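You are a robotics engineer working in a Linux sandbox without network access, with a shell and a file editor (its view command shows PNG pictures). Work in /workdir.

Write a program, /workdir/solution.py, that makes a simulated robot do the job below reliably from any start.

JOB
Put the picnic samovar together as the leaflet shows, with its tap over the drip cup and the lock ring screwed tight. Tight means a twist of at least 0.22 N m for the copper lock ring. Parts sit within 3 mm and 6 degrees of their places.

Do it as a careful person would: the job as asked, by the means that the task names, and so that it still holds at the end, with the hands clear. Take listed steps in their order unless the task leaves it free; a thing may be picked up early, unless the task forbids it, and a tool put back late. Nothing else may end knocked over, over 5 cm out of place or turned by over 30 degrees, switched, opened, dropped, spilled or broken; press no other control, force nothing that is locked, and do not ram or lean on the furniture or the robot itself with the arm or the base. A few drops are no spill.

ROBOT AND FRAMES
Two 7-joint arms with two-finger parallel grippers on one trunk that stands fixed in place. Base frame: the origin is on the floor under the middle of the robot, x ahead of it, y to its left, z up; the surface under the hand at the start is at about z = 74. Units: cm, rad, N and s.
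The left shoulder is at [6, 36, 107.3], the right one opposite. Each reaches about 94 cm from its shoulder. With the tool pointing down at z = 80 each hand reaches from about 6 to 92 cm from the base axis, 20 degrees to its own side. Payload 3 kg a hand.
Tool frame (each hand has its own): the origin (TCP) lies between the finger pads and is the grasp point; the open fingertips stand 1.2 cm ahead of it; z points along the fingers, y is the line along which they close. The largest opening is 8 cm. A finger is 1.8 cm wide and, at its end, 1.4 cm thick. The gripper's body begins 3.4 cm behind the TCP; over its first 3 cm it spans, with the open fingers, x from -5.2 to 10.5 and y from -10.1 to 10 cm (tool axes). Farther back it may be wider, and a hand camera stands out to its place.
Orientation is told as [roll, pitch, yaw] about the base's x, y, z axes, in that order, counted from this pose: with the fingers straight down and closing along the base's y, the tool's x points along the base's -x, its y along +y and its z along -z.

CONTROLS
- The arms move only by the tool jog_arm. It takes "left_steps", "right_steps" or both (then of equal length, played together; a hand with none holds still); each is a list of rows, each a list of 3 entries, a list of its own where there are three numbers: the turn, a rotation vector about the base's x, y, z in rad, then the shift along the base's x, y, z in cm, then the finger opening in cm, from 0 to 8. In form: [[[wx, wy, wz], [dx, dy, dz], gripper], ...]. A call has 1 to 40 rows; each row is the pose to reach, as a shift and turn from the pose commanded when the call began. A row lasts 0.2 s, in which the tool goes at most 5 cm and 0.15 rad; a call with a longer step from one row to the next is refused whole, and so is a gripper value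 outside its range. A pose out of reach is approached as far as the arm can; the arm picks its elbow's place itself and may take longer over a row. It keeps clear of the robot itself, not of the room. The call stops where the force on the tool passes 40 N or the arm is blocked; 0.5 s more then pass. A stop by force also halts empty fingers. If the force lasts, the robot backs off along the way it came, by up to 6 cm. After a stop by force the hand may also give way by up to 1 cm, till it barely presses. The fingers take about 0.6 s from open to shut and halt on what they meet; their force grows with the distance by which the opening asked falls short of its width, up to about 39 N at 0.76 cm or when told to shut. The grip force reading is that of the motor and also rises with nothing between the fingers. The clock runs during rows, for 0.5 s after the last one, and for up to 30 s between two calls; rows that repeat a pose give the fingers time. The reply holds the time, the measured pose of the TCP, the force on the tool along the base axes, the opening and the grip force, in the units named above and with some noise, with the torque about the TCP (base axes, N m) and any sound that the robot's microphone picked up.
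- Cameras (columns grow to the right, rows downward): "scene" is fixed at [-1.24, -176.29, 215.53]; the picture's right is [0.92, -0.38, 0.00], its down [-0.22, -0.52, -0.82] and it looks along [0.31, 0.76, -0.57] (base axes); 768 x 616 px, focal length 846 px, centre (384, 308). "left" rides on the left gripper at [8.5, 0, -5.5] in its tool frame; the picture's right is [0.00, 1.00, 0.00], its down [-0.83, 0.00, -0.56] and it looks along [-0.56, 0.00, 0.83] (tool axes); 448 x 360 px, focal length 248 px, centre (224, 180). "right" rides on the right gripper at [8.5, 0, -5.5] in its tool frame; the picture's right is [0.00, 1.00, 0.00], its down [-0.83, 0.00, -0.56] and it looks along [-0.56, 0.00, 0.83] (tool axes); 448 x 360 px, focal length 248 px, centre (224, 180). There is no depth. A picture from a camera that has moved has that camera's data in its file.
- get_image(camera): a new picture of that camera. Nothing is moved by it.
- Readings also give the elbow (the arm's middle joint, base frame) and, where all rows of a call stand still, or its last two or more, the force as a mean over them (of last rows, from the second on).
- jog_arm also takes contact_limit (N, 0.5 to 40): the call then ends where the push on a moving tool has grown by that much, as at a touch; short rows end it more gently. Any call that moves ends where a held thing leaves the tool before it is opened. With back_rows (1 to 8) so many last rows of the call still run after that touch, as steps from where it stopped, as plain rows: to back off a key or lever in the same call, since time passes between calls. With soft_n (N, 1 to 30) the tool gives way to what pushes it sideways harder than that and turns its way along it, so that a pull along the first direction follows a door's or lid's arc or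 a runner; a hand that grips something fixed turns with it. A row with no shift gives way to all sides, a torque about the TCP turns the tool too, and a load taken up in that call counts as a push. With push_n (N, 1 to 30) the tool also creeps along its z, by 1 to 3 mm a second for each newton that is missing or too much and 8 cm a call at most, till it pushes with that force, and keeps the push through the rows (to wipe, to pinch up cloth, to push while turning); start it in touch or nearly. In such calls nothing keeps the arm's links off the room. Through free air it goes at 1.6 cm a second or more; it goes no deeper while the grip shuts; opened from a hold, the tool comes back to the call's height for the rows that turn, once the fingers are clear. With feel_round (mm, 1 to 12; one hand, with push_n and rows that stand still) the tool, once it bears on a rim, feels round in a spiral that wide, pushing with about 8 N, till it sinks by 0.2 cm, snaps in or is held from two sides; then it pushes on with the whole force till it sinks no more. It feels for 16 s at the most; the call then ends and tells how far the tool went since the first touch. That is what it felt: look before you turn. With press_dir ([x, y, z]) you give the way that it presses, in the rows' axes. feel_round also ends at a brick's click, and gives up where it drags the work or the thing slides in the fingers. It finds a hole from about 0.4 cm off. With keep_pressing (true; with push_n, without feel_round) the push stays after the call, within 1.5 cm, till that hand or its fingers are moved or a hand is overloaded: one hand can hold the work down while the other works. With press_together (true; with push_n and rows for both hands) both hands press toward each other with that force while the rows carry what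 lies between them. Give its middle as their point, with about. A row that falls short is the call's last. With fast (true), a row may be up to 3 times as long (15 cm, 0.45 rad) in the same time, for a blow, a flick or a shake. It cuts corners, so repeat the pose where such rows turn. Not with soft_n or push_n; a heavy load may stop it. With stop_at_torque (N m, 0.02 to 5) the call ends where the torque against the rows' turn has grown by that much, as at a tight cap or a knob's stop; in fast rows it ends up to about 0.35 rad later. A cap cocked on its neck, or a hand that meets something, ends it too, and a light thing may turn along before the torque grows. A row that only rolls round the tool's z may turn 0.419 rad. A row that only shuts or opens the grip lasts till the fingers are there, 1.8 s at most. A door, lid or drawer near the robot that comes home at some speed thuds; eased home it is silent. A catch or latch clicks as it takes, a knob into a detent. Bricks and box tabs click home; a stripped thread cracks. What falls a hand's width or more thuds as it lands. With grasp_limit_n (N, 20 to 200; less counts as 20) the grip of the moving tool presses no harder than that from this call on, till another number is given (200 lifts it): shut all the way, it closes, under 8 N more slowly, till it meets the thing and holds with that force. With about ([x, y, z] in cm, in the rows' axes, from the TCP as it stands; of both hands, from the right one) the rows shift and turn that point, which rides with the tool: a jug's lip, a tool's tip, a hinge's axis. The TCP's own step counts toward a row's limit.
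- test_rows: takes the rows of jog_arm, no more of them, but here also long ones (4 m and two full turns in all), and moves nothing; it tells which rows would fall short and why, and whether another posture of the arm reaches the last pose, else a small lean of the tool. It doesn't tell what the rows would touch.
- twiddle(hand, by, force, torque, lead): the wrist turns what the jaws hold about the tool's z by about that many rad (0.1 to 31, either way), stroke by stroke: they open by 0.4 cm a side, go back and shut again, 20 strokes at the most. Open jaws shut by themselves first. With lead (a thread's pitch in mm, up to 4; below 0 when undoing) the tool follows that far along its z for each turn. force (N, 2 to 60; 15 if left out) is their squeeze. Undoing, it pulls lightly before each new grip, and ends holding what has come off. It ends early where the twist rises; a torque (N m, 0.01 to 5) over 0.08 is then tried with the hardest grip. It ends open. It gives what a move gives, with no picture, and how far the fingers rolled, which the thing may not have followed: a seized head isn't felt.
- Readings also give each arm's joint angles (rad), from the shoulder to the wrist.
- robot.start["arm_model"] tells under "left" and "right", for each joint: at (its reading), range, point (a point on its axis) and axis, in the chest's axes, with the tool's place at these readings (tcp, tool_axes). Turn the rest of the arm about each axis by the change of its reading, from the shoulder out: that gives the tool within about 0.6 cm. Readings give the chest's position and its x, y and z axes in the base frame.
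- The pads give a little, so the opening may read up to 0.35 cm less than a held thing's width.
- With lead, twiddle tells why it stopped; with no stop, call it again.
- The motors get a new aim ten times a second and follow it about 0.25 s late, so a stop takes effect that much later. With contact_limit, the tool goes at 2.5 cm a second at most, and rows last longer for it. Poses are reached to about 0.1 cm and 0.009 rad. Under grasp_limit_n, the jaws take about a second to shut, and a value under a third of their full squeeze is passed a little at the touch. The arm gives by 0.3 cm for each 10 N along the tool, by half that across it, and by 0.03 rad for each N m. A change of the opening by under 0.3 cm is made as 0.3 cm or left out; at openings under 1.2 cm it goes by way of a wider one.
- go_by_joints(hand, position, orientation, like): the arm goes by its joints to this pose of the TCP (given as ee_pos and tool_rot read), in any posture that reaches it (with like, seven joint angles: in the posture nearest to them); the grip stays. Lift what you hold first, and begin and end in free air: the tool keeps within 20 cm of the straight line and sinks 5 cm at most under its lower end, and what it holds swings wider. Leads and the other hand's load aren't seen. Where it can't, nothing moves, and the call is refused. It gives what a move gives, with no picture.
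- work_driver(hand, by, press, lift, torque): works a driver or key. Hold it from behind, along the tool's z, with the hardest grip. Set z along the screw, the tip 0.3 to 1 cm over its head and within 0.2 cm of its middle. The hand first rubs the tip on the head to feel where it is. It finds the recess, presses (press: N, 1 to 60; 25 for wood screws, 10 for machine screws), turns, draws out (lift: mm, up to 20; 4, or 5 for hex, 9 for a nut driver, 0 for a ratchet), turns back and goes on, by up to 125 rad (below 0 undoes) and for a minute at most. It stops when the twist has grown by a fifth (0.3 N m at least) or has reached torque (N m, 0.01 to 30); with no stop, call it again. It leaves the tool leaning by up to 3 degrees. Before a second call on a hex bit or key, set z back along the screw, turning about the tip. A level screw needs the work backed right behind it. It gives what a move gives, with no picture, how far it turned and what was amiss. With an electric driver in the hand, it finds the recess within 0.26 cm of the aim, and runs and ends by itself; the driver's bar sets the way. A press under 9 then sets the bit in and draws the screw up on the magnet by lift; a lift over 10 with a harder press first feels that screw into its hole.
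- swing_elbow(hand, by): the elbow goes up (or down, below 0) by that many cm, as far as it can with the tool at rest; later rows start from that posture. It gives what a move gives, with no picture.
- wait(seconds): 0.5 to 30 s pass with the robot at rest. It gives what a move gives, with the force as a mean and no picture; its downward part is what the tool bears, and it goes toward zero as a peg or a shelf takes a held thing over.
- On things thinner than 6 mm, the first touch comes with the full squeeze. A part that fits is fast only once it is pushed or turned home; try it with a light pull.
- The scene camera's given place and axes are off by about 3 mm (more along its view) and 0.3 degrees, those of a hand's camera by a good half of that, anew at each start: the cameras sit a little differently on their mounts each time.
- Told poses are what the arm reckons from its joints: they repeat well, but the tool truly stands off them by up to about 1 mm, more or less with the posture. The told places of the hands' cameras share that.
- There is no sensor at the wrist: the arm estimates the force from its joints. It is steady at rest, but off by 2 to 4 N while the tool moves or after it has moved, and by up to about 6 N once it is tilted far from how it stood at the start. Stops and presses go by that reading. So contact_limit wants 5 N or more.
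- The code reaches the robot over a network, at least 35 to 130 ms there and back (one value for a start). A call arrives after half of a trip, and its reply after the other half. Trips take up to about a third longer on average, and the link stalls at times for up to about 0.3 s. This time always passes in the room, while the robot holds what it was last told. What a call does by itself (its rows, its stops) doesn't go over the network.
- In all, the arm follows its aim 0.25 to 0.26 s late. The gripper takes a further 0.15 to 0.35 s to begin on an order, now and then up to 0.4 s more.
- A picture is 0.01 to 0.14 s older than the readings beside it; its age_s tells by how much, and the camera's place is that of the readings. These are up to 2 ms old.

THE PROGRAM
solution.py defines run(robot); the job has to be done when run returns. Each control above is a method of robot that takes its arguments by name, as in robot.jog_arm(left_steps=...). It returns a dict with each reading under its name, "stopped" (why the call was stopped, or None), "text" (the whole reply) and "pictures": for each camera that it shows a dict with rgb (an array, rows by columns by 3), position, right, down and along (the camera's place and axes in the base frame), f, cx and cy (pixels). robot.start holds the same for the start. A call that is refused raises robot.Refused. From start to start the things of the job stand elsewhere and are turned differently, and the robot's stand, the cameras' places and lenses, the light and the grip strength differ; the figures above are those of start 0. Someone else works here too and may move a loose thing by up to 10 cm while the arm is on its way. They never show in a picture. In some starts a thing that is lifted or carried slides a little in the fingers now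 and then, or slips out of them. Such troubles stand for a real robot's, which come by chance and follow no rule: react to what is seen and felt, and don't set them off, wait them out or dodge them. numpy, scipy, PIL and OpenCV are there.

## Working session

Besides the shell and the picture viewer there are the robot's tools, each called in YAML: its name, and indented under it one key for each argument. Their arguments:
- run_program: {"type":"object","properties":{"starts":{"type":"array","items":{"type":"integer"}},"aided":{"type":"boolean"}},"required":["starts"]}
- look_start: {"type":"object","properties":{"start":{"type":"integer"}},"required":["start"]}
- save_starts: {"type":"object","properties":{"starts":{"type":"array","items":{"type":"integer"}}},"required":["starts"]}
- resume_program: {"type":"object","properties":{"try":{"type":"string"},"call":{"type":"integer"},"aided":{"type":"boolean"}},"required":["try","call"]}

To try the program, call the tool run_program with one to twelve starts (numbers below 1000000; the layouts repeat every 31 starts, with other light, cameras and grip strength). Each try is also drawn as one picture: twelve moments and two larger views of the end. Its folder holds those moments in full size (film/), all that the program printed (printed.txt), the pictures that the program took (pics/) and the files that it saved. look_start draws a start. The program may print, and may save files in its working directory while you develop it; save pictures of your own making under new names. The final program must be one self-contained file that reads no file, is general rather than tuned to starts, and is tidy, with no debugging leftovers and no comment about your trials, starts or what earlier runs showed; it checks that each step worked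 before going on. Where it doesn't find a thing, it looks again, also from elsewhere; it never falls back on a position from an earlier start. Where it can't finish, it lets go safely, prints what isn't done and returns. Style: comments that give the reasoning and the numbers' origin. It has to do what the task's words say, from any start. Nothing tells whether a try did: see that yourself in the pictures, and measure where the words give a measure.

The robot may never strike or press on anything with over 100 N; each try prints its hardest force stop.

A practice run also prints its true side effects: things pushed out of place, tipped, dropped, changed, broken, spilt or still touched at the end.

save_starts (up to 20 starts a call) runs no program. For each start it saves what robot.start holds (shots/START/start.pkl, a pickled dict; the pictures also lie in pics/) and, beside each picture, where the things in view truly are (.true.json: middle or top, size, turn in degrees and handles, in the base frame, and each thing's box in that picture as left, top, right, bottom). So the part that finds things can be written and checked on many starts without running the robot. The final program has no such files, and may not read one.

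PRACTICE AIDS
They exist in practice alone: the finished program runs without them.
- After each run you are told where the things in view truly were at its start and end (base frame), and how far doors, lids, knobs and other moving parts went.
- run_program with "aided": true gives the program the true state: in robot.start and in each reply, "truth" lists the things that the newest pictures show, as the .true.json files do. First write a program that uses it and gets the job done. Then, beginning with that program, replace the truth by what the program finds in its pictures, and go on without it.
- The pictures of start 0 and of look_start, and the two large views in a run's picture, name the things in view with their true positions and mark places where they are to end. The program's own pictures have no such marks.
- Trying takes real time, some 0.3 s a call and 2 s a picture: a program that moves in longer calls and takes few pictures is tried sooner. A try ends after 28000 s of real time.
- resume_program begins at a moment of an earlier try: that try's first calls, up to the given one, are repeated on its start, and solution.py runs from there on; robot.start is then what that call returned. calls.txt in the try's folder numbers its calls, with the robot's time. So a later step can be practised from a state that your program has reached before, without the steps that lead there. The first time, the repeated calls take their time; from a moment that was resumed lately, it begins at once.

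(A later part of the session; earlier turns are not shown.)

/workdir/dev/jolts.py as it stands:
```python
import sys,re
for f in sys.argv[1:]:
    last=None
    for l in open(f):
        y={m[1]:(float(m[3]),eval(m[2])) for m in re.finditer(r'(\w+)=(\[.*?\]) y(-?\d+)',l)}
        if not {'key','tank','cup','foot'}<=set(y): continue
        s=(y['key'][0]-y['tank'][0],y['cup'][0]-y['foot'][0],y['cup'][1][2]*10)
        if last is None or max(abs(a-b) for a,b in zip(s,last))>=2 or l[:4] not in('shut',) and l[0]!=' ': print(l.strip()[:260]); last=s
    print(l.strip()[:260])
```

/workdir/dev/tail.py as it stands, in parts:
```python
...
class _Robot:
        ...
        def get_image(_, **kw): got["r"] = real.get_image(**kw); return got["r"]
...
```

```bash
cd /workdir && cat dev/exp_cage.py | head -70; echo -------; cat dev/exp10.py | head -50; cat > solution.py <<'E'
def run(robot):
    print(robot.start['text'].replace('\n', ' | ')[:1100])
    r = robot.get_image(camera='scene'); robot.get_image(camera='right'); robot.get_image(camera='left')
E
```

```text
import numpy as np
N={'samovar foot':'foot','samovar tank':'tank','iron grate':'grate','samovar ring lid':'lid','tap key':'key','copper lock ring':'ring','brass drip cup':'cup'}
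L=open('log.txt','w')
def show(r,tag=''):
    t={N[o['name']]:o for o in r.get('truth') or [] if o['name'] in N}
    print(tag, r['time'], *[f"{n}={o['centre']} y{o['yaw']:.0f} t{o['tilt']}" for n,o in t.items() if n in('key','tank','cup','ring','foot')], 'R',r['right_contact_force'],r['right_width'],'L',r['left_contact_force'],r['left_torque'][2],'heard' if 'heard' in r['text'] else '',(r['stopped'] or '')[:20],file=L,flush=True)
    return r
def swing(robot,a,n,op,dz=0,**k):
    return show(robot.jog_arm(left_steps=[[[0,0,a*(i+1)/n],[0,0,dz*(i+1)/n],op] for i in range(n)],**k))
def run(robot):
    r=show(robot.start); p0=np.array(r['left_ee_pos'])
    robot.get_image(camera='scene')
    show(robot.jog_arm(right_steps=[[[0,0,0],[0,0,0],6.1]]*3),'cage')
    r=show(robot.jog_arm(left_steps=[[[0,0,0],[0,0,0],0]]*3,grasp_limit_n=20),'shut')
    for rep in range(60):
        for s in (1,-1):
            n=14
            rows=[[[0,0,s*4.1*(i+1)/n],[0,0,s*0.13*(i+1)/n],0] for i in range(n)]
            r=show(robot.jog_arm(left_steps=rows+rows[-1:],fast=True,stop_at_torque=0.5))
            if r['stopped']: print(r['stopped'],r['left_tool_rot'],rep,s); return
    print(r['left_ee_pos'],r['left_tool_rot'])
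-------
"""Assembles the picnic samovar (draft header)."""
import collections
import contextlib
import copy
import functools
import itertools

import cv2
import numpy as np
from scipy.ndimage import gaussian_filter
from scipy.spatial.transform import Rotation

# ---------------------------------------------------------------- frames

UP = np.array([0.0, 0.0, 1.0])
TOOL_DOWN = np.diag([-1.0, 1.0, -1.0])  # tool axes at roll = pitch = yaw = 0


def frame(at=(0, 0, 0), axes=np.eye(3)):
    """A pose as a 4 x 4 matrix."""
    pose = np.eye(4)
    pose[:3, :3], pose[:3, 3] = axes, at
    return pose


def turn(vector):
    return Rotation.from_rotvec(vector).as_matrix()


def turn_vector(axes):
    return Rotation.from_matrix(axes).as_rotvec()


def upright(x, y, z, heading=0.0):
    return frame((x, y, z), turn(UP * heading))


def tool_at(at, yaw=0.0, pitch=0.0, roll=0.0):
    """A pose of the tool; a pitch below zero points the fingers ahead, away from the camera."""
    return frame(at, Rotation.from_euler("xyz", [roll, pitch, yaw]).as_matrix() @ TOOL_DOWN)


def shifted(pose, by):
    """The pose moved along the base axes."""
    return frame(pose[:3, 3] + by, pose[:3, :3])


def at_height(pose, z):
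    return shifted(pose, UP * (z - pose[2, 3]))
```

resume_program:
  try: "091_start203"
  call: 260
  aided: true

```text
start 203: the program ran to its end; ended at 467 s after 3 calls; force stops 1, the hardest at 244 N; side effects: none; picture: runs/093_start203/film.png
truly, at the start (base frame, cm): samovar foot middle [68.9, -6.4, 77.0], turned -92.0 degrees; ash drawer middle [64.5, -27.6, 75.6], turned -89.0 degrees; samovar tank middle [77.2, 31.0, 82.5], turned -93.0 degrees; iron grate middle [72.4, 18.8, 76.0], turned -93.0 degrees; samovar ring lid middle [83.1, -37.9, 75.9], turned -89.0 degrees; tap key middle [63.4, 19.3, 77.2], turned -93.0 degrees; brass drip cup middle [63.3, 26.3, 75.9], turned -93.0 degrees; samovar crown middle [73.1, -40.1, 76.1], turned -89.0 degrees; blue china cover middle [64.6, -39.7, 76.1], turned -89.0 degrees; blue china pot middle [77.4, -25.8, 77.5], turned -89.0 degrees; copper lock ring middle [63.5, 34.8, 75.2], turned -93.0 degrees; china teapot tray middle [74.5, -32.1, 74.7], turned -89.0 degrees; samovar tank tray middle [73.9, 27.2, 74.9], turned -93.0 degrees
truly, at the end (base frame, cm): samovar foot middle [76.6, -1.6, 77.0], turned -97.0 degrees; ash drawer middle [80.6, -4.8, 75.4], turned -96.0 degrees; samovar tank middle [110.3, -10.4, 82.3], turned -99.0 degrees; iron grate middle [74.2, -9.1, 75.6], turned 179.0 degrees; samovar ring lid middle [112.3, -8.9, 77.9], turned -124.0 degrees; tap key middle [102.0, -38.5, 74.7], turned 80.0 degrees; brass drip cup middle [69.1, -0.1, 76.2], turned 163.0 degrees; samovar crown middle [73.1, -40.1, 76.1], turned -89.0 degrees; blue china cover middle [64.6, -39.7, 76.1], turned -89.0 degrees; blue china pot middle [77.4, -25.8, 77.5],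 turned -89.0 degrees; samovar tank tray middle [73.9, 27.2, 74.9], turned -93.0 degrees; china teapot tray middle [74.5, -32.1, 74.7], turned -89.0 degrees
time: 466.3 | left_ee_pos: [63.85, 0.07, 82.62] | left_tool_rot: [0.002, -0.735, -0.1] | left_contact_force: [1.2, 0.6, 0.2] | left_mean force: [0.83, 0.52, 0.1] | left_torque: [0.18, -0.09, -0.13] | left_width: 2.96 | left_gripper_force: 0.1 | left_joint angles: [0.318, 0.675, 0.23, 1.859, -1.829, 0.387, 2.054] | left_elbow: [30.11, 26.11, 126.9] | right_ee_pos: [73.43, -0.8, 93.92] | right_tool_rot: [-0.002, 0.003, -3.028] | right_contact_force: [-0.3, 0.3, 1.1] | right_mean force: [1.29, -0.34, 0.16] | right_torque: [0.09, -0.18, 0.06] | right_width: 4.25 | right_gripper_force: 0.1 | right_joint angles: [0.702, 0.853, -0.347, 1.162, 0.283, 1.168, -2.899] | right_elbow: [29.9, -19.51, 122.19] | right joints allow a turn about the tool's z of: [5.236, -0.873] | chest position: [-0.0, -0.0, 107.31] | chest axes: [[1.0, 0.0, 0.0], [0.0, 1.0, -0.0001], [0.0, 0.0001, 1.0]] | heard: thud, thud, thud, thud | stops so far: 1, the hardest at 244 N | stopped in row 3 (left hand): the force on the tool passed its limit at 244 N (the readings are from after the stop); the commanded pose is now
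```

```bash
cd /workdir && cp dev/solution_v4.py solution.py; for d in runs/07[0-9]_* runs/08[0-5]_*; do echo -n "$(basename $d):$(wc -l < $d/calls.txt) "; done
```

```text
070_start141:213 071_start141:211 072_start141:227 073_start141:244 074_start141:257 075_start141:222 076_start141:213 077_start141:228 078_start132:349 078_start141:327 078_start163:397 078_start172:387 078_start82:399 078_start83:331 078_start84:329 078_start85:388 079_start82:329 080_start82:809 081_start82:430 081_start85:369 081_start86:332 081_start87:362 081_start88:433 081_start89:318 082_start82:203 083_start82:534 084_start102:29 084_start103:27 084_start112:29 084_start85:29 084_start88:27 085_start102:31 085_start103:29 085_start112:31 085_start47:31 085_start83:51 085_start85:29 085_start88:29 
```

```bash
cd /workdir && for r in 068 069 070 071 072 073 074 075 076 077; do for d in runs/${r}_*; do echo "=== $d  $(wc -l < $d/solution.py) lines"; if [ $(wc -l < $d/solution.py) -lt 80 ]; then sed -n '/^def run/,$p' $d/solution.py | cut -c1-170; else sed -n '/^def _resumed/,$p' $d/solution.py | tail -n +5 | cut -c1-170; fi; tail -c 300 $d/printed.txt; [ -f $d/log.txt ] && python3 dev/jolts.py $d/log.txt | cut -c1-215 | tail -5; done; done 2>&1 | head -190
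```

```text
=== runs/068_start141  6 lines
def run(robot):
    s = robot.start
    print(" | ".join(l for l in s["text"].split("\n") if l and not any(k in l for k in ("joint", "elbow", "chest")))[:900])
    for cam in ("left", "right"):
        r = robot.get_image(camera=cam)
    print([(o["name"].split()[-1], o["centre"], o["yaw"], o["tilt"]) for o in r["truth"] if o["name"] in ("samovar tank", "copper lock ring", "samovar foot", "tap key")])
.1, -0.4, -1.8] | right_mean force: [1.89, 0.15, -1.91] | right_torque: [0.13, -0.05, 0.03] | right_width: 6.15 | right_gripper_force: 0.1
[('foot', [69.4, 0.3, 77.0], -95.0, 0), ('tank', [67.8, 2.1, 86.4], -119.0, 28), ('key', [64.7, 4.1, 81.4], -109.0, 30), ('ring', [67.2, 2.0, 93.5], -36.0, 28)]
=== runs/069_start141  6 lines
def run(robot):
    s = robot.start
    print(" | ".join(l for l in s["text"].split("\n") if l and not any(k in l for k in ("joint", "elbow", "chest")))[:900])
    for cam in ("left", "right"):
        r = robot.get_image(camera=cam)
    print([(o["name"].split()[-1], o["centre"], o["yaw"], o["tilt"]) for o in r["truth"] if o["name"] in ("samovar tank", "copper lock ring", "samovar foot", "tap key")])
ight_mean force: [1.11, 1.59, -1.47] | right_torque: [0.2, -0.05, -0.04] | right_width: 6.15 | right_gripper_force: 0.1 | heard: thud, thud
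[('foot', [69.4, 0.3, 77.0], -95.0, 0), ('tank', [31.5, -11.1, 8.2], 154.0, 87), ('key', [56.9, 6.9, 74.7], 48.0, 99), ('ring', [27.8, -16.6, 5.8], 160.0, 87)]
=== runs/070_start141  6 lines
def run(robot):
    s = robot.start
    print(" | ".join(l for l in s["text"].split("\n") if l and not any(k in l for k in ("joint", "elbow", "chest")))[:900])
    for cam in ("left", "right"):
        r = robot.get_image(camera=cam)
    print([(o["name"].split()[-1], o["centre"], o["yaw"], o["tilt"]) for o in r["truth"] if o["name"] in ("samovar tank", "copper lock ring", "samovar foot", "tap key")])
5, -1.098, 1.498] | right_contact_force: [1.6, 0.9, -1.6] | right_torque: [0.2, -0.19, 0.04] | right_width: 6.15 | right_gripper_force: 0.0
[('foot', [69.4, 0.3, 77.0], -95.0, 0), ('tank', [66.3, 1.9, 85.6], -106.0, 39), ('key', [63.7, 2.7, 79.9], -97.0, 41), ('ring', [64.5, 2.4, 92.4], -22.0, 39)]
=== runs/071_start141  6 lines
def run(robot):
    s = robot.start
    print(" | ".join(l for l in s["text"].split("\n") if l and not any(k in l for k in ("joint", "elbow", "chest")))[:900])
    for cam in ("left", "right"):
        r = robot.get_image(camera=cam)
    print([(o["name"].split()[-1], o["centre"], o["yaw"], o["tilt"]) for o in r["truth"] if o["name"] in ("samovar tank", "copper lock ring", "samovar foot", "tap key")])
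.005, -1.098, 1.498] | right_contact_force: [1.2, 1.0, -1.0] | right_torque: [0.15, -0.09, 0.16] | right_width: 6.15 | right_gripper_force: 0.1
[('foot', [69.0, 0.3, 77.0], -98.0, 0), ('tank', [70.4, 0.0, 87.1], -97.0, 0), ('key', [64.8, 0.7, 84.4], -98.0, 0), ('ring', [73.3, -0.3, 93.6], 12.0, 0)]
=== runs/072_start141  2169 lines
1.1] [('tank', [70.5, 0.0, 87.1], -94.0, 0), ('ring', [73.4, -0.2, 93.6], 23.0, 0)]
[73.29, -0.36, 94.4] [-0.003, -0.002, 0.836] [-0.3, -1.6, -1.0] 7.47 [0.506, 0.838, -0.016, 1.129, 0.012, 1.171, 1.326] [2.0, 0.3, -1.1] [('tank', [70.5, 0.0, 87.1], -94.0, 0), ('ring', [73.4, -0.2, 93.6], 23.0, 0)]
=== runs/073_start141  2173 lines
[71.3, 1.0, 87.5], -109.0, 6), ('ring', [74.5, 0.5, 93.8], -4.0, 6)]
393.8 [73.29, -0.47, 94.4] -0.046 [-0.4, 0.2, -1.1] 7.5 [-0.8, 0.5, -2.9] [('tank', [71.3, 1.0, 87.5], -108.0, 6), ('ring', [74.5, 0.5, 93.8], -4.0, 6)]
394.9 [73.32, -0.39, 94.41] -0.002 [-0.9, -1.4, -1.7] 7.47 [-0.6, 1.0, -2.2] 
=== runs/074_start141  2171 lines
[('tank', [70.4, 0.0, 87.1], -97.0, 0), ('ring', [73.3, -0.3, 93.6], 12.0, 0)]
3 7.5 same
2.2 7.5 same
1.6 7.5 same
1.1 8 same
1.1 7.5 same
0.6 8 same
0.6 7.5 same
0.3 8 same
0.3 7.5 same
0 8 same
0 7.5 same
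0 7.5 same
0 7.5 same
=== runs/075_start141  2170 lines
[('tank', [70.5, 0.2, 87.1], -97.0, 0), ('ring', [73.3, -0.2, 93.6], 12.0, 0)]
0 same
1 same
2 same
3 same
=== runs/076_start141  2167 lines
[('tank', [70.4, 0.0, 87.1], -97.0, 0), ('key', [64.8, 0.7, 84.4], -98.0, 0), ('ring', [73.3, -0.3, 93.6], 12.0, 0)]
0 [1.4, 0.8, -1.0] None [('tank', [70.5, 0.2, 87.1], -97.0, 0), ('key', [64.9, 0.8, 84.4], -107.0, 0), ('ring', [73.3, -0.2, 93.6], 12.0, 0)]
=== runs/077_start141  2167 lines
64.8, 0.7, 84.4], -98.0, 0), ('ring', [73.3, -0.3, 93.6], 12.0, 0)]
0 [1.4, 0.7, -0.9] None same
1 [1.4, 0.7, -0.9] None same
2 [1.4, 0.8, -0.8] None same
3 [1.4, 0.7, -0.9] None same
4 [1.4, 0.8, -0.9] None same
5 [1.5, 0.8, -0.9] None same
6 [1.5, 0.8, -0.9] None same
7 [1.4, 0.6, -1.0] None same
```

```bash
cd /workdir && for d in runs/0[3-6]*; do if [ $(wc -l < $d/solution.py) -lt 80 ] && [ -f $d/log.txt ]; then echo "=== $d $(wc -l < $d/log.txt)"; sed -n '/^def run/,$p' $d/solution.py | cut -c1-200; python3 dev/jolts.py $d/log.txt | sed 's/foot=.*tank=/tank=/' | cut -c1-190 | tail -7; fi; done 2>&1 | tail -150
```

```text
=== runs/040_start65 25
def run(robot):
    show(robot.start)
    robot.get_image(camera='scene')
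    for sign,n in ((1,4),(-1,4),(1,32),(-1,32),(1,16),(-1,16),(1,32),(-1,32)):
        for k in range(32//n):
            show(robot.jog_arm(left_steps=[[[0,0,sign*4.1/31*(i+1)*31/32],[0,0,0],6.5] for i in range(n)]))
554.8 tank=[72.3, 2.6, 87.2] y-100 t1 lid=[75.2, 2.1, 91.3] y-41 t1 key=[66.8, 3.4, 84.5] y-86 t1 ring=[75.2, 2.2, 93.4] y-101 t1 R [0.3, -1.5, 0.7] L [75.3, 2.28, 94.07] [0.004, 0.002, 3.05
=== runs/041_start65 30
def run(robot):
    show(robot.start)
    robot.get_image(camera='scene')
    show(robot.jog_arm(right_steps=[[[0,0,0],[0,0,0],8]]*3),'open')
    for rep in range(2):
        show(robot.jog_arm(left_steps=[[[0,0,0],[0,0,0],0]]*3,grasp_limit_n=20),'shut')
        for k in range(4): swing(robot,1.025,8,0,0.033)
        show(robot.jog_arm(left_steps=[[[0,0,0],[0,0,0],6.5]]*3),'open')
        swing(robot,-4.1,32,6.5)
    for rep in range(2):
        swing(robot,4.1,32,6.5)
        show(robot.jog_arm(left_steps=[[[0,0,0],[0,0,0],0]]*3,grasp_limit_n=20),'shut')
        for k in range(4): swing(robot,-1.025,8,0,-0.033)
        show(robot.jog_arm(left_steps=[[[0,0,0],[0,0,0],6.5]]*3),'open')
489.1 tank=[72.4, 2.8, 87.1] y-100 t0 key=[66.9, 3.8, 84.4] y-100 t0 cup=[64.5, 4.3, 75.7] y-84 t0 ring=[75.3, 2.3, 93.3] y-101 t0 R [0.5, 0.3, -0.3] 5.66 L [-1.5, -0.4, 1.3] 0.18
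open 490.8 tank=[72.4, 2.8, 87.1] y-100 t0 key=[66.9, 3.8, 84.4] y-100 t0 cup=[64.5, 4.3, 75.7] y-84 t0 ring=[75.3, 2.3, 93.3] y-101 t0 R [0.9, -0.8, -0.5] 7.97 L [-1.6, -0.4, 1.4] 0.19
open 503.2 tank=[72.4, 2.8, 87.1] y-100 t0 key=[66.9, 3.7, 84.4] y-100 t0 cup=[64.5, 4.3, 75.7] y-84 t0 ring=[75.2, 2.3, 93.4] y134 t0 R [0.1, -1.5, -0.9] 7.97 L [-1.7, 1.4, 2.0] 0.24
open 522.1 tank=[72.4, 2.8, 87.1] y-100 t0 key=[66.9, 3.8, 84.4] y-100 t0 cup=[64.5, 4.3, 75.7] y-84 t0 ring=[75.2, 2.3, 93.6] y8 t0 R [0.0, -1.5, -0.9] 7.97 L [-0.2, 0.5, 0.9] 0.09
open 547.9 tank=[72.4, 2.9, 87.1] y-102 t0 key=[66.9, 4.1, 84.4] y-102 t0 cup=[64.5, 4.3, 75.7] y-84 t0 ring=[75.2, 2.3, 93.4] y133 t0 R [0.4, 0.1, -0.2] 7.97 L [-0.9, -1.7, 3.1] 0.11
open 566.6 tank=[72.4, 3.2, 87.1] y-108 t0 key=[67.1, 4.9, 84.4] y-108 t1 cup=[64.5, 4.3, 75.7] y-84 t0 ring=[75.2, 2.3, 93.3] y-101 t0 R [0.3, -1.4, -0.9] 7.97 L [-1.2, -0.4, 2.2] 0.16
open 566.6 tank=[72.4, 3.2, 87.1] y-108 t0 key=[67.1, 4.9, 84.4] y-108 t1 cup=[64.5, 4.3, 75.7] y-84 t0 ring=[75.2, 2.3, 93.3] y-101 t0 R [0.3, -1.4, -0.9] 7.97 L [-1.2, -0.4, 2.2] 0.16
=== runs/042_start65 144
def run(robot):
    show(robot.start)
    robot.get_image(camera='scene')
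    show(robot.jog_arm(right_steps=[[[0,0,0],[0,0,0],6.1]]*3),'cage')
    for rep in range(40):
        show(robot.jog_arm(left_steps=[[[0,0,0],[0,0,0],0]]*3,grasp_limit_n=20),'shut')
        swing(robot,4.1,32,0,0.13)
        swing(robot,-4.1,32,0,-0.13)
    show(robot.jog_arm(left_steps=[[[0,0,0],[0,0,0],6.5]]*3),'open')
    show(robot.jog_arm(right_steps=[[[0,0,0],[0,0,0],5.3]]*3),'squeeze')
    for rep in range(20): show(robot.wait(seconds=20))
545.0 tank=[72.4, 2.7, 87.1] y-98 t0 key=[66.9, 3.4, 84.5] y-83 t3 cup=[64.5, 4.3, 75.7] y-84 t0 ring=[75.3, 2.3, 93.5] y131 t0 R [1.8, -1.3, -1.2] 6.08 L [-2.0, -0.3, 1.1] 0.17
590.8 tank=[72.4, 2.7, 87.1] y-98 t0 key=[66.8, 3.5, 84.4] y-85 t0 cup=[64.5, 4.3, 75.7] y-84 t0 ring=[75.2, 2.3, 93.4] y129 t0 R [2.0, -0.3, 0.0] 6.08 L [0.0, -2.2, 1.8] 0.03
765.3 tank=[72.4, 2.9, 87.1] y-101 t0 key=[66.9, 4.0, 84.4] y-73 t0 cup=[64.5, 4.3, 75.7] y-84 t0 ring=[75.2, 2.4, 93.3] y-110 t0 R [-0.5, -0.5, -1.2] 6.08 L [1.7, 0.0, 1.5] 0.23
971.3 tank=[72.4, 2.8, 87.1] y-99 t0 key=[66.9, 3.6, 84.4] y-69 t0 cup=[64.5, 4.3, 75.7] y-84 t0 ring=[75.3, 2.3, 93.4] y125 t0 R [-0.2, -0.3, -1.6] 6.08 L [-1.4, -1.5, 1.3] 0.11
open 1101.9 tank=[72.4, 2.9, 87.1] y-101 t0 key=[66.9, 4.0, 84.4] y-72 t0 cup=[64.5, 4.3, 75.7] y-84 t0 ring=[75.3, 2.3, 93.3] y-110 t0 R [1.0, -1.4, -0.8] 6.08 L [-1.1, -0.6, 2.7] 0.17
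squeeze 1103.9 tank=[72.4, 2.8, 87.1] y-100 t0 key=[66.9, 3.9, 84.4] y-70 t0 cup=[64.5, 4.3, 75.7] y-84 t0 ring=[75.3, 2.3, 93.3] y-109 t0 R [1.1, -1.3, -0.8] 5.66 L [-1.1, -0.6, 2.8] 0.16
1515.5 tank=[72.4, 2.8, 87.1] y-100 t0 key=[66.9, 3.8, 84.4] y-70 t0 cup=[64.5, 4.3, 75.7] y-84 t0 ring=[75.3, 2.3, 93.3] y-109 t0 R [0.8, -1.7, -0.7] 5.66 L [-1.2, -1.1, 2.8] 0.16
=== runs/043_start65 23
def run(robot):
    show(robot.start)
    robot.get_image(camera='scene')
    show(robot.jog_arm(right_steps=[[[0,0,0],[0,0,0],6.1]]*3),'cage')
    swing(robot,2.0,16,6.5)
    for rep in range(5):
        for s in (-1,1):
            r=show(robot.twiddle(hand='left',by=s*9,force=6,lead=s*2),'tw')
            print('   ',[l for l in r['text'].split('\n') if not l.startswith(('left','right','chest','time'))],r['left_ee_pos'],r['left_tool_rot'],r['left_width'],file=L)
tw 720.5 tank=[72.3, 2.8, 87.1] y-98 t0 key=[66.7, 3.6, 84.4] y-98 t0 cup=[64.5, 4.3, 75.7] y-84 t0 ring=[75.1, 2.4, 93.6] y52 t0 R [0.4, -0.8, -0.1] 6.08 L [0.1, 0.1, 0.3] 0.11
tw 759.1 tank=[72.2, 2.9, 87.1] y-100 t0 key=[66.7, 3.8, 84.4] y-100 t0 cup=[64.5, 4.3, 75.7] y-84 t0 ring=[75.1, 2.4, 93.3] y-106 t0 R [0.0, -1.7, -1.2] 6.08 L [-1.4, -0.4, 0.5] 0.06
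tw 808.2 tank=[72.3, 2.8, 87.1] y-99 t0 key=[66.8, 3.6, 84.4] y-102 t1 cup=[64.5, 4.3, 75.7] y-84 t0 ring=[75.2, 2.3, 93.6] y39 t0 R [1.0, 0.0, -1.1] 6.08 L [-1.0, 0.7, 1.5] 0.01
tw 817.4 tank=[72.4, 2.8, 87.1] y-99 t0 key=[66.8, 3.7, 84.4] y-105 t0 cup=[64.5, 4.3, 75.7] y-84 t0 ring=[75.2, 2.3, 93.6] y40 t0 R [1.1, 0.0, -1.4] 6.08 L [-1.7, 2.2, 1.3] 0.06  the jaws a
tw 819.5 tank=[72.4, 2.8, 87.1] y-99 t0 key=[66.8, 3.7, 84.4] y-105 t0 cup=[64.5, 4.3, 75.7] y-84 t0 ring=[75.2, 2.3, 93.6] y40 t0 R [1.1, 0.0, -1.5] 6.08 L [-1.5, 2.0, 1.4] 0.03  the jaws a
tw 821.6 tank=[72.4, 2.8, 87.1] y-99 t0 key=[66.8, 3.7, 84.4] y-105 t0 cup=[64.5, 4.3, 75.7] y-84 t0 ring=[75.2, 2.3, 93.6] y40 t0 R [1.0, -0.2, -1.3] 6.08 L [-0.6, 1.7, 0.9] 0.08  the jaws 
['fingers rolled: 0.0', 'strokes: 0', 'stopped: the jaws are shut, and hold nothing'] [74.76, 2.31, 95.28] [0.061, 0.016, -1.651] 4.61
=== runs/044_start65 123
def run(robot):
    r=show(robot.start); p0=np.array(r['left_ee_pos'])
    robot.get_image(camera='scene')
    show(robot.jog_arm(right_steps=[[[0,0,0],[0,0,0],6.1]]*3),'cage')
    r=show(robot.jog_arm(left_steps=[[[0,0,0],[0,0,0],0]]*3,grasp_limit_n=20),'shut')
    for rep in range(60):
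        for s in (1,-1):
            n=14
            rows=[[[0,0,s*4.1*(i+1)/n],[0,0,s*0.13*(i+1)/n],0] for i in range(n)]
            r=show(robot.jog_arm(left_steps=rows+rows[-1:],fast=True,stop_at_torque=0.5))
            if r['stopped']: print(r['stopped'],r['left_tool_rot'],rep,s); return
    print(r['left_ee_pos'],r['left_tool_rot'])
489.1 tank=[72.4, 2.8, 87.1] y-100 t0 key=[66.9, 3.8, 84.4] y-100 t0 cup=[64.5, 4.3, 75.7] y-84 t0 ring=[75.3, 2.3, 93.3] y-101 t0 R [0.5, 0.3, -0.3] 5.66 L [-1.5, -0.4, 1.3] 0.18
cage 490.8 tank=[72.4, 2.8, 87.1] y-100 t0 key=[66.9, 3.8, 84.4] y-100 t0 cup=[64.5, 4.3, 75.7] y-84 t0 ring=[75.3, 2.3, 93.3] y-101 t0 R [0.9, -0.8, -0.5] 6.08 L [-1.6, -0.4, 1.4] 0.19
794.7 tank=[72.4, 2.9, 87.1] y-101 t0 key=[66.9, 4.0, 84.4] y-118 t0 cup=[64.5, 4.3, 75.7] y-83 t0 ring=[75.3, 2.4, 93.3] y-110 t0 R [-0.6, -0.4, 0.3] 6.08 L [1.0, 0.9, 2.2] 0.11
937.9 tank=[72.4, 2.9, 87.1] y-101 t0 key=[67.0, 4.0, 84.4] y-118 t0 cup=[64.5, 4.3, 75.7] y-83 t0 ring=[75.3, 2.3, 93.3] y-110 t0 R [0.0, -0.3, -1.4] 6.08 L [-0.1, -2.2, 2.6] 0.07
```

```bash
cd /workdir && md5sum solution.py dev/solution_v4.py && ls && ls dev | head -80 && ls -d tries/* 2>/dev/null | tail -30; wc -l solution.py src/*
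```

```text
c18f3f471fbc23c6e8b9a1558fde3e20  solution.py
c18f3f471fbc23c6e8b9a1558fde3e20  dev/solution_v4.py
dev
pics
runs
shots
solution.py
src
start0
a.png
b.png
ba.py
body.py
build.sh
c.png
cal005.pkl
calib_feat.py
carries.py
core.py
cov.sh
data.py
drop.py
ed.py
exp10.py
exp_cage.py
exp_lib.py
far51.pkl
far52.pkl
far54.pkl
far55.pkl
far58.pkl
fit.pkl
fitdims.py
jolts.py
key14.npy
key34.npy
lg.sh
lib0.py
m1.txt
m2.txt
mkdrop.py
mkmulti.py
mkresume.py
mktank.py
mm.sh
mock.py
mont.py
pads.py
probe.py
probe2.py
probe3.py
probe4.py
probe5.py
probe6.py
probe7.py
rect.py
risk.py
risk2.py
sh.py
site0.npy
site11.npy
site12.npy
site13.npy
site2.npy
site3.npy
site4.npy
site5.npy
site6.npy
site7.npy
site8.npy
site9.npy
solution_keep.py
solution_v1_10of11.py
solution_v2.py
solution_v3.py
solution_v4.py
spy.py
src_ctx11
src_ctx12
src_ctx4
src_ctx7
src_ctx8
src_v1
src_v2
src_v3
src_v4
sup.py
sv.py
t.py
  2201 solution.py
    28 src/a_head.py
   306 src/b_geom.py
   125 src/c_parts.py
   382 src/d_sight.py
   131 src/e_arm.py
   497 src/f_table.py
   732 src/g_job.py
  4402 total
```

```bash
cd /workdir && cat src/g_job.py | sed -n 1,380p
```

```text
# ---------------------------------------------------------------- the job

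SURE, DOUBTFUL = 0.42, 0.3  # supports: a part's true outline gets 0.5 to 0.9, a wrong one about CHANCE
# Places of the TCP, 30 cm over the table. The first three show all of it; the others look behind things.
LOOKOUTS = [(60, -32), (60, 30), (60, 1), (64, -52), (64, 52), (70, -16), (70, 16), (50, -12), (50, 12)]
TWIST = 0.37  # N m: the 0.22 asked for, and 2.5 times the noise of a difference of two readings
STROKE = 4.1  # rad of the wrist's 5.7, well clear of its stops
ASKEW = np.radians(3)  # a part turned by more is set right: half of what the task allows
TRIES = 7  # for each of the leaflet's steps


def shows_in_seat(name, seen):
    """An empty seat's own edges lend a part up to 0.33 of support. The grate, deep in shade, may get little more."""
    return seen.support > (DOUBTFUL if name == "grate" else SURE)


class Job:
    def __init__(self, robot):
        self.robot, self.table = robot, Table()
        self.arms = [Arm(robot, side, self.table.traces) for side in ("left", "right")]
        self.site = None      # where the foot was last found to stand well
        self.tight = False    # whether the lock ring has taken its twist
        self.put_off = set()  # the parts whose taking watch() has already broken off once

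    # ------------------------------------------------------------ getting about

    def travel(self, arm, goal, opening=None):
        """Straight up, across and straight down."""
        way = self.table.route(arm, goal, opening or arm.width)
        if way[0][2, 3] > arm.pose[2, 3] + 0.5:
            arm.move(way[0], step=2.0 if arm.held else 3.0, rest=0)
        arm.move(*way[1:], opening=opening, step=3.0 if arm.held else 4.0, rest=0)
        arm.move(goal, step=2.0)

    def park(self, arm):
        """Takes a hand back to its own side, off the table."""
        place = tool_at((46, 40 * arm.sign, TABLE + 31))
        if np.linalg.norm((place - arm.pose)[:3, 3]) > 3:
            self.travel(arm, place)
        if arm.swivelled:
            arm.unswivel()

    def other(self, arm):
        return self.arms[arm is self.arms[0]]

    def hover(self, name, plan):
        """Brings the open fingers 5 cm over a part, the other hand being out of the way."""
        self.park(self.other(plan.arm))
        pose = self.table.poses[name]
        place = hovering(name, pose, pose @ plan.grasp, plan.back)
        self.travel(plan.arm, plan.arm.within_reach(place), opening=plan.opening)

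    def view_from(self, tool, arm=None):
        """A view with the tool at that pose, or as near it as reach and room allow."""
        arm = arm or self.arms[int(tool[1, 3] < 0)]
        if abs(self.other(arm).pose[1, 3] - tool[1, 3]) < 45:
            self.park(self.other(arm))
        if arm.swivelled:
            self.park(arm)
        tool = arm.within_reach(tool)
        while clearance(skin_of([(PALM, tool), *fingers(tool, 8)], 1.0), self.table.obstacles()) < 2:
            tool = arm.within_reach(shifted(tool, (-0.5, 0, 1)))
        self.travel(arm, tool, opening=8)
        return arm.look()

    def front_view(self, arm):
        """A view from over the drip cup, which shows the foot, the tank and its tap together."""
        return self.view_from(self.table.poses["foot"] @ tool_at((-13, 0, 27)), arm)

    def circle(self, shape, pose, yaws=(-1.1, 0, 1.1)):
        """Close views of a thing from several sides; from this height it is in the middle of the picture."""
        return [self.view_from(tool_at(carry(pose, shape.middle) + UP * (7 + shape.radius), yaw)) for yaw in yaws]

    # ------------------------------------------------------------ finding things

    def survey(self):
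        """Looks over the whole table, from more and more places while something is missing."""
        table, wanted, views, searched = self.table, self.table.due(), [], 0
        trusted = set() if table.poses else set(PARTS)  # before anything has happened, all parts stand upright
        for x, y in LOOKOUTS:
            views.append(self.view_from(tool_at((x, y, TABLE + 30))))
            # The parts' heights go by the trays, so these have to be known first.
            if len(views) >= 3 and (searched or self.find_trays(views)):
                if not searched:
                    self.confirm(views)
                    trusted |= set(table.poses) - {wanted}
                self.find_parts(views, views[searched:])
                searched = len(views)
                if len(table.poses) == len(PARTS):
                    break
        if not searched:
            raise Mishap("the two trays are nowhere to be seen")
        if "foot" not in table.poses:
            raise Mishap("the foot is nowhere to be seen")
        for name in sorted(set(PARTS) - {"foot", *table.seated}, key=lambda name: -SHAPES[name].radius):
            if name not in trusted or name not in table.poses:
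                self.study(name, views)
        if wanted not in table.poses:
            raise Mishap(f"the {wanted} is nowhere to be seen")

    def find_trays(self, views):
        """Tells whether the views show both trays. Their rims are faint and partly hidden, so less support will do."""
        found = [search(view, TRAY, headings(TRAY, np.pi), Table().ground, []) for view in views]
        poses = self.table.trays + [pose for merit, pose in found if merit > DOUBTFUL]
        trays = []
        for seen in sorted((fit(views, TRAY, pose, resting(TRAY, pose, 0.4)) for pose in poses), key=weight)[::-1]:
            if seen.support > DOUBTFUL and all(np.linalg.norm((seen.pose - tray)[:2, 3]) > 26 for tray in trays):
                trays.append(at_height(seen.pose, TABLE))
        if len(trays) >= 2:
            self.table.trays = trays[:2]
        return len(trays) >= 2

    def confirm(self, views):
        """Finds the samovar again, and forgets the loose parts that are not where they were."""
        table = self.table
        if table.seated:
            shape, pose, others = table.samovar(), table.poses["foot"], table.things(*table.seated)
            seen = fit(views, shape, pose, resting(shape, pose, 0.4), others)
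            if seen.support < SURE:
                merit, pose = max((search(view, shape, headings(shape), table.ground, []) for view in views),
                                  key=lambda entry: entry[0])
                if merit > seen.support:
                    seen = fit(views, shape, pose, resting(shape, pose, 0.4), others)
            table.set("foot", at_height(seen.pose, TABLE))
        for name in table.loose():
            pose = table.traces[name] = table.poses.pop(name)
            seen = fit(views, SHAPES[name], pose, resting(SHAPES[name], pose, 0.2), table.things())
            if seen.support > SURE and seen.share > 0.3:
                table.poses[name] = at_height(seen.pose, pose[2, 3])

    def find_parts(self, views, fresh):
        """Searches the fresh views for missing parts that stand upright, and judges what it finds by all views."""
        table = self.table
        # The large parts come first, so that their edges can't be taken for the small ones'.
        for names in (("foot", "tank", "lid", "pot"), PARTS, PARTS):
            found, others = [], table.things()
            known = {*table.poses, *["key"] * len(table.stands)}  # the key can stand nowhere but in its stand
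            for name, view in itertools.product([name for name in names if name not in known], fresh):
                shape, span = (KEY_IN_STAND, np.pi) if name == "key" else (SHAPES[name], 2 * np.pi)
                merit, pose = search(view, shape, headings(shape, span), table.ground, others)
                if merit > SURE:
                    seen = fit(views, shape, pose, resting(shape, pose, 0.2), others)
                    found.append((merit + 2 * seen.support, name, table.grounded(name, seen.pose)))
            for _, name, pose in sorted(found, key=lambda entry: -entry[0]):
                if name not in table.poses and table.possible(name, pose):
                    table.poses[name] = pose
                    table.stands += [pose] * (name == "key")

    def study(self, name, views):
        """Looks closely at each place where a part may be, till it is found, lying in whatever way.

        These are: where it seems to stand, where it was last known, its seat, where the views show its colour."""
        table, shape = self.table, SHAPES[name]
        guesses = [table.poses.pop(name)] if name in table.poses else []
        if name in table.traces and not (guesses and apart(shape, guesses[0], table.traces[name]) < 2):
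            guesses.append(table.grounded(name, table.traces[name]))
        seat = table.seat(name) if name in table.begun() else None
        guesses += [seat] * (seat is not None)
        guesses += [frame(at - shape.middle) for at in stray_places(views, shape, table.ground, table.things())[:3]]
        for guess in guesses:
            close, middle, screens = self.circle(shape, guess), carry(guess, shape.middle), table.screens()
            if guess is seat:  # there it lies in front of the samovar, which must not be masked out
                poses = tumbled(close, shape, middle, lambda points: seat[2, 3], [])
            else:
                strays = stray_places(close, shape, table.ground, table.things())
                places = [middle] + [place for place in strays if np.linalg.norm(place - middle) < 12][:1]
                poses = [pose for place in places for pose in tumbled(close, shape, place, table.level, screens)]
            sightings = [fit(close, shape, pose, adrift(shape, 0.25), screens) for pose in (guess, *poses)]
            if name in SPOUTED and (body := max(sightings, key=weight)).support > CHANCE:
                spread = [0.1, 0.1, 0.1, 0.01, 0.01, 0.15]  # only the turn round its own axis is left open
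                sightings += [fit(close, shape, body.pose @ upright(0, 0, 0, spin), spread, screens, about=body.pose)
                              for spin in SWINGS]
            # Most parts land upright, and the dark drawer looks much the same upside down.
            for seen in sorted(sightings, key=lambda seen: -weight(seen) * (1 + 0.1 * (tilt_of(seen.pose) < TOPPLED))):
                pose = table.settled(name, seen.pose)
                home = seat is not None and table.imagine(**{name: pose}).in_seat(name)
                if shows_in_seat(name, seen) if home else seen.support > SURE and table.possible(name, pose, screens):
                    table.poses[name] = pose
                    return

    def locate(self, name, views, slide, load=(), least=DOUBTFUL):
        """Measures a part anew, near where it was last seen. Standing, its height is known better than seen."""
        shape, pose = SHAPES[name], self.table.poses[name]
        toppled = self.table.toppled(name)
        seen = fit(views, shape, pose, adrift(shape, slide / 2) if toppled else resting(shape, pose, slide),
                   [*self.table.things(name), *load])
        if seen.share > 0.15:  # else it is too well hidden to tell anything
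            if seen.support < least:
                raise Mishap(f"the {name} is not where it was")
            self.table.set(name, at_height(seen.pose, pose[2, 3]) if not toppled else seen.pose)
        return seen

    def recognise(self, name, view):
        """Makes sure from close by of what was seen from afar: which part it is, and which way it faces."""
        table = self.table
        seen, others = self.locate(name, [view], 0.35), table.things(name)
        pose = table.poses[name]
        if name in table.seated or table.toppled(name):
            return seen
        if name in SPOUTED:  # a tap in view is worth over 100 points; without it the headings tie
            table.poses[name] = at_height(righted(view, SHAPES[name], seen, others, 50).pose, pose[2, 3])
        for rival in LOOKALIKES * (name in LOOKALIKES):
            if rival != name and rival not in table.seated:
                better = fit([view], SHAPES[rival], pose, resting(SHAPES[rival], pose, 0.5), others)
                if better.support > seen.support + 0.15:
                    table.poses[rival] = table.grounded(rival, better.pose)
                    del table.poses[name]
                    raise Mishap(f"what was taken for the {name} is the {rival}")
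        return seen

    def astray(self, view, names, least=CHANCE, hand=()):
        """Those of the parts that should be in full view, and are not to be seen there."""
        def missed(name):
            shape, pose = SHAPES[name], self.table.poses[name]
            seen = fit([view], shape, pose, resting(shape, pose, 0.25), [*self.table.things(name), *hand])
            return seen.share > 0.7 and seen.support < least

        return [name for name in names if missed(name)]

    def watch(self, name, arm):
        """Has the free hand make sure that a part's neighbours are where they were, before that arm carries it off.

        A load goes low and round them, so it would sweep along one that has been moved; and from down there the
        carrying hand's camera doesn't show the way. 40 cm aside, the free hand is clear of the other arm and sees
        all between the two. A miss leads to a survey, which is then trusted over this view from afar."""
        table, watcher = self.table, self.other(arm)
        near = [other for other in table.loose()  # 35 cm take in a whole tray
                if other != name and np.linalg.norm((table.poses[other] - arm.pose)[:2, 3]) < 35]
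        if not near or name in self.put_off:
            return
        y = min(max(watcher.sign * place[1] for place in (arm.pose[:3, 3], arm.wrist(arm.pose))) + 40, 52)
        self.travel(watcher, tool_at((52, watcher.sign * y, TABLE + 36), -0.6 * watcher.sign), opening=8)
        moved = self.astray(watcher.look(), near, hand=arm.things())
        self.park(watcher)
        if moved:
            self.put_off.add(name)
            raise Mishap(f"the {moved[0]} is not where it was")

    def locate_held(self, arm, view):
        """Measures the held part anew. Between the pads it mostly slides along them and tips round their axis."""
        shape, expected = SHAPES[arm.held], arm.pose @ arm.grip
        firm, slid = (fit([view], shape, expected, spread, self.table.things(), about=arm.pose)
                      for spread in ([0.06, 0.04, 0.06, 0.005, 0.01, 0.01],
                                     [0.35, 0.05, 0.45, 0.2 / shape.radius, 0.1, 0.04]))
        # While it sits firmly, its height is known better from where it was taken than by sight.
        seen = firm._replace(pose=at_height(firm.pose, expected[2, 3]))
        if slid.support > firm.support + 0.06 or abs(firm.pose[2, 3] - expected[2, 3]) > 0.25:
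            seen = slid
        if seen.support < DOUBTFUL:
            raise Mishap(f"the {arm.held} has shifted in the fingers")
        arm.grip = inverse(arm.pose) @ seen.pose

    # ------------------------------------------------------------ taking and placing

    def take(self, name, goal):
        """Grasps a part so that it can go to the goal, after moving aside what is in the way."""
        table = self.table
        for _ in range(5):
            plan = table.plan(name, goal, self.arms)
            if not plan.arm:
                self.shift(*table.aside(name, goal, self.arms))
                continue
            self.hover(name, plan)
            expected = table.poses[name]
            seen = self.recognise(name, plan.arm.look())
            if apart(SHAPES[name], expected, table.poses[name]) < 1.0:
                self.close_in(name, plan, max(DOUBTFUL, 0.6 * seen.support))
                self.watch(name, plan.arm)
                self.grasp(name, plan)
                return plan
        raise Mishap(f"the {name} can't be got at")

    def close_in(self, name, plan, least=DOUBTFUL):
        """Lowers the open fingers from over a part till they are round it."""
        table, arm = self.table, plan.arm

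        def over(height):
            return arm.within_reach(shifted(table.poses[name] @ plan.grasp, plan.back * height))

        # Someone may move the part at any time, so it is looked for again just over it and between the fingers.
        for height in (headroom(name, table.poses[name], over(0)) + 0.8, 0):
            if arm.feel(over(height), 8) and arm.pose[2, 3] > over(height + 0.25)[2, 3]:
                raise Mishap(f"the fingers met something over the {name}")
            view = arm.look()
            self.locate(name, [view], 0.1, least=least if height else DOUBTFUL)
        if moved := self.astray(view, {"foot", *table.loose()}):
            raise Mishap(f"the {moved[0]} is not where it was")
        if np.linalg.norm((over(0) - arm.pose)[:3, 3]) > 0.15:
            arm.feel(over(0), 8)

    def grasp(self, name, plan):
        """Shuts the fingers that are round a part, and makes sure by their opening that they hold it."""
        table, arm = self.table, plan.arm
        with contextlib.suppress(Mishap):  # a part that is jammed may set off a force stop, and yet be held
            arm.fingers_to(0)
        narrowest, widest = (plan.width - 0.3, plan.width + 0.3) if plan.usual else (0.2, plan.width + 0.5)
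        if not narrowest < arm.width < widest:
            arm.fingers_to(plan.opening)
            raise Mishap(f"the fingers missed the {name}")
        pose = table.poses[name]
        arm.held, arm.grip, arm.source = name, inverse(arm.pose) @ pose, (pose, arm.pose, plan.opening)
        arm.grip[1, 3] -= (arm.grip @ plan.grasp)[1, 3]  # closing has drawn it to the middle between the pads
        if name not in table.seated:
            del table.poses[name]

    def draw_out(self, arm):
        """Raises the held part slowly out of whatever it stands in: the key's stand is 1.2 cm deep."""
        if arm.held == "drawer":  # it can't rise while it is part way in its slot
            seat = self.table.seat("drawer")
            x, y, _ = (inverse(seat) @ arm.pose @ arm.grip)[:3, 3] - PARTS["drawer"].entry
            if abs(x) < 1 and 0 < y < 8:
                arm.move(shifted(arm.pose, -y * seat[:3, 1]), step=0.5, rest=0)
        arm.move(arm.within_reach(shifted(arm.pose, UP * 1.5)), step=0.7, rest=0)
        if (slide := self.table.way_out(arm)).any():  # from under a handle, say; nor is it to be put back there
            arm.move(arm.within_reach(shifted(arm.pose, slide)), step=0.7, rest=0)
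            home, tool, opening = arm.source
            arm.source = shifted(home, slide), shifted(tool, slide), opening

    def let_go(self, arm, z):
        """Opens the fingers and draws them up; the part settles at that height, and upright if it nearly is."""
        name, pose = arm.held, arm.pose @ arm.grip
        room = headroom(name, pose, arm.pose)
        self.table.set(name, upright(*pose[:2, 3], z, heading_of(pose)) if tilt_of(pose) < 0.4 else at_height(pose, z))
        arm.held = None
        arm.fingers_to(arm.source[2])
        arm.move(shifted(arm.pose, UP * 0.5), arm.within_reach(shifted(arm.pose, UP * (room + 4))), step=1.5)

    def set_down(self, arm, tool, z):
        """Lowers the held part with the tool at that pose, till the ground bears it."""
        arm.move(arm.within_reach(shifted(tool, UP * 1.2)), step=0.7)
        arm.feel(arm.within_reach(shifted(tool, UP * -0.6)), 12 if arm.held == "foot" else 6)  # the foot weighs 13 N
        self.let_go(arm, z)

    def tool_for(self, arm, goal, planned):
        """The tool's pose that gives the held part that pose; the planned one where it can't make up for a tip."""
        tool, others = goal @ inverse(arm.grip), self.table.things(arm.held)
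        if self.table.awkwardness(arm, tool, arm.width, others, 2) < np.inf and arm.can_follow(shifted(tool, UP)):
            return tool
        return planned

    def shift(self, name, spot):
        """Moves a part to another place on the table; a toppled one, with no place given, to where it can stand."""
        table, plan = self.table, self.take(name, spot)
        arm, tool = plan.arm, plan.goal @ inverse(plan.arm.grip)
        self.draw_out(arm)
        self.travel(arm, arm.within_reach(shifted(tool, UP * 2.5)))
        with contextlib.suppress(Mishap):
            self.locate_held(arm, arm.look())
            tool = self.tool_for(arm, plan.goal, tool)
        self.set_down(arm, tool, plan.goal[2, 3])
        if not plan.usual:
            table.traces[name] = table.poses.pop(name)
            self.study(name, [])
            if name not in table.poses:
                raise Mishap(f"the {name} has rolled away")

    def put_back(self, arm):
        """Sets the held part down where it came from."""
        home, tool, _ = arm.source
        if arm.held not in self.table.seated:
            self.draw_out(arm)
            tool = self.tool_for(arm, home, tool)
            self.travel(arm, arm.within_reach(shifted(tool, UP * 2.5)))
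        self.set_down(arm, tool, home[2, 3])

    def put(self, arm, goal):
        """Brings the held part into its seat, measuring both anew on the way down."""
        table, name, part = self.table, arm.held, PARTS[arm.held]
        inward, views = -unit(part.entry), []
        spin = upright(0, 0, 0, heading_of(goal) - heading_of(table.seat(name)))
        # A part that stops on its seat's rim is short by the entry's whole depth; heights are known to 0.15 cm.
        home = np.clip(np.linalg.norm(part.entry) / 3, 0.2, 0.3)
        # The drawer is slid in 0.08 cm over its floor, which is half of its play.
        start, lift = (0.4 * UP, 0 * UP) if part.entry[2] else (0.08 * UP, 0.08 * UP)

        def tool(offset):
            return table.seat(name) @ frame(offset) @ spin @ inverse(arm.grip)

        def way():
            return table.seat(name)[:3, :3] @ inward
```

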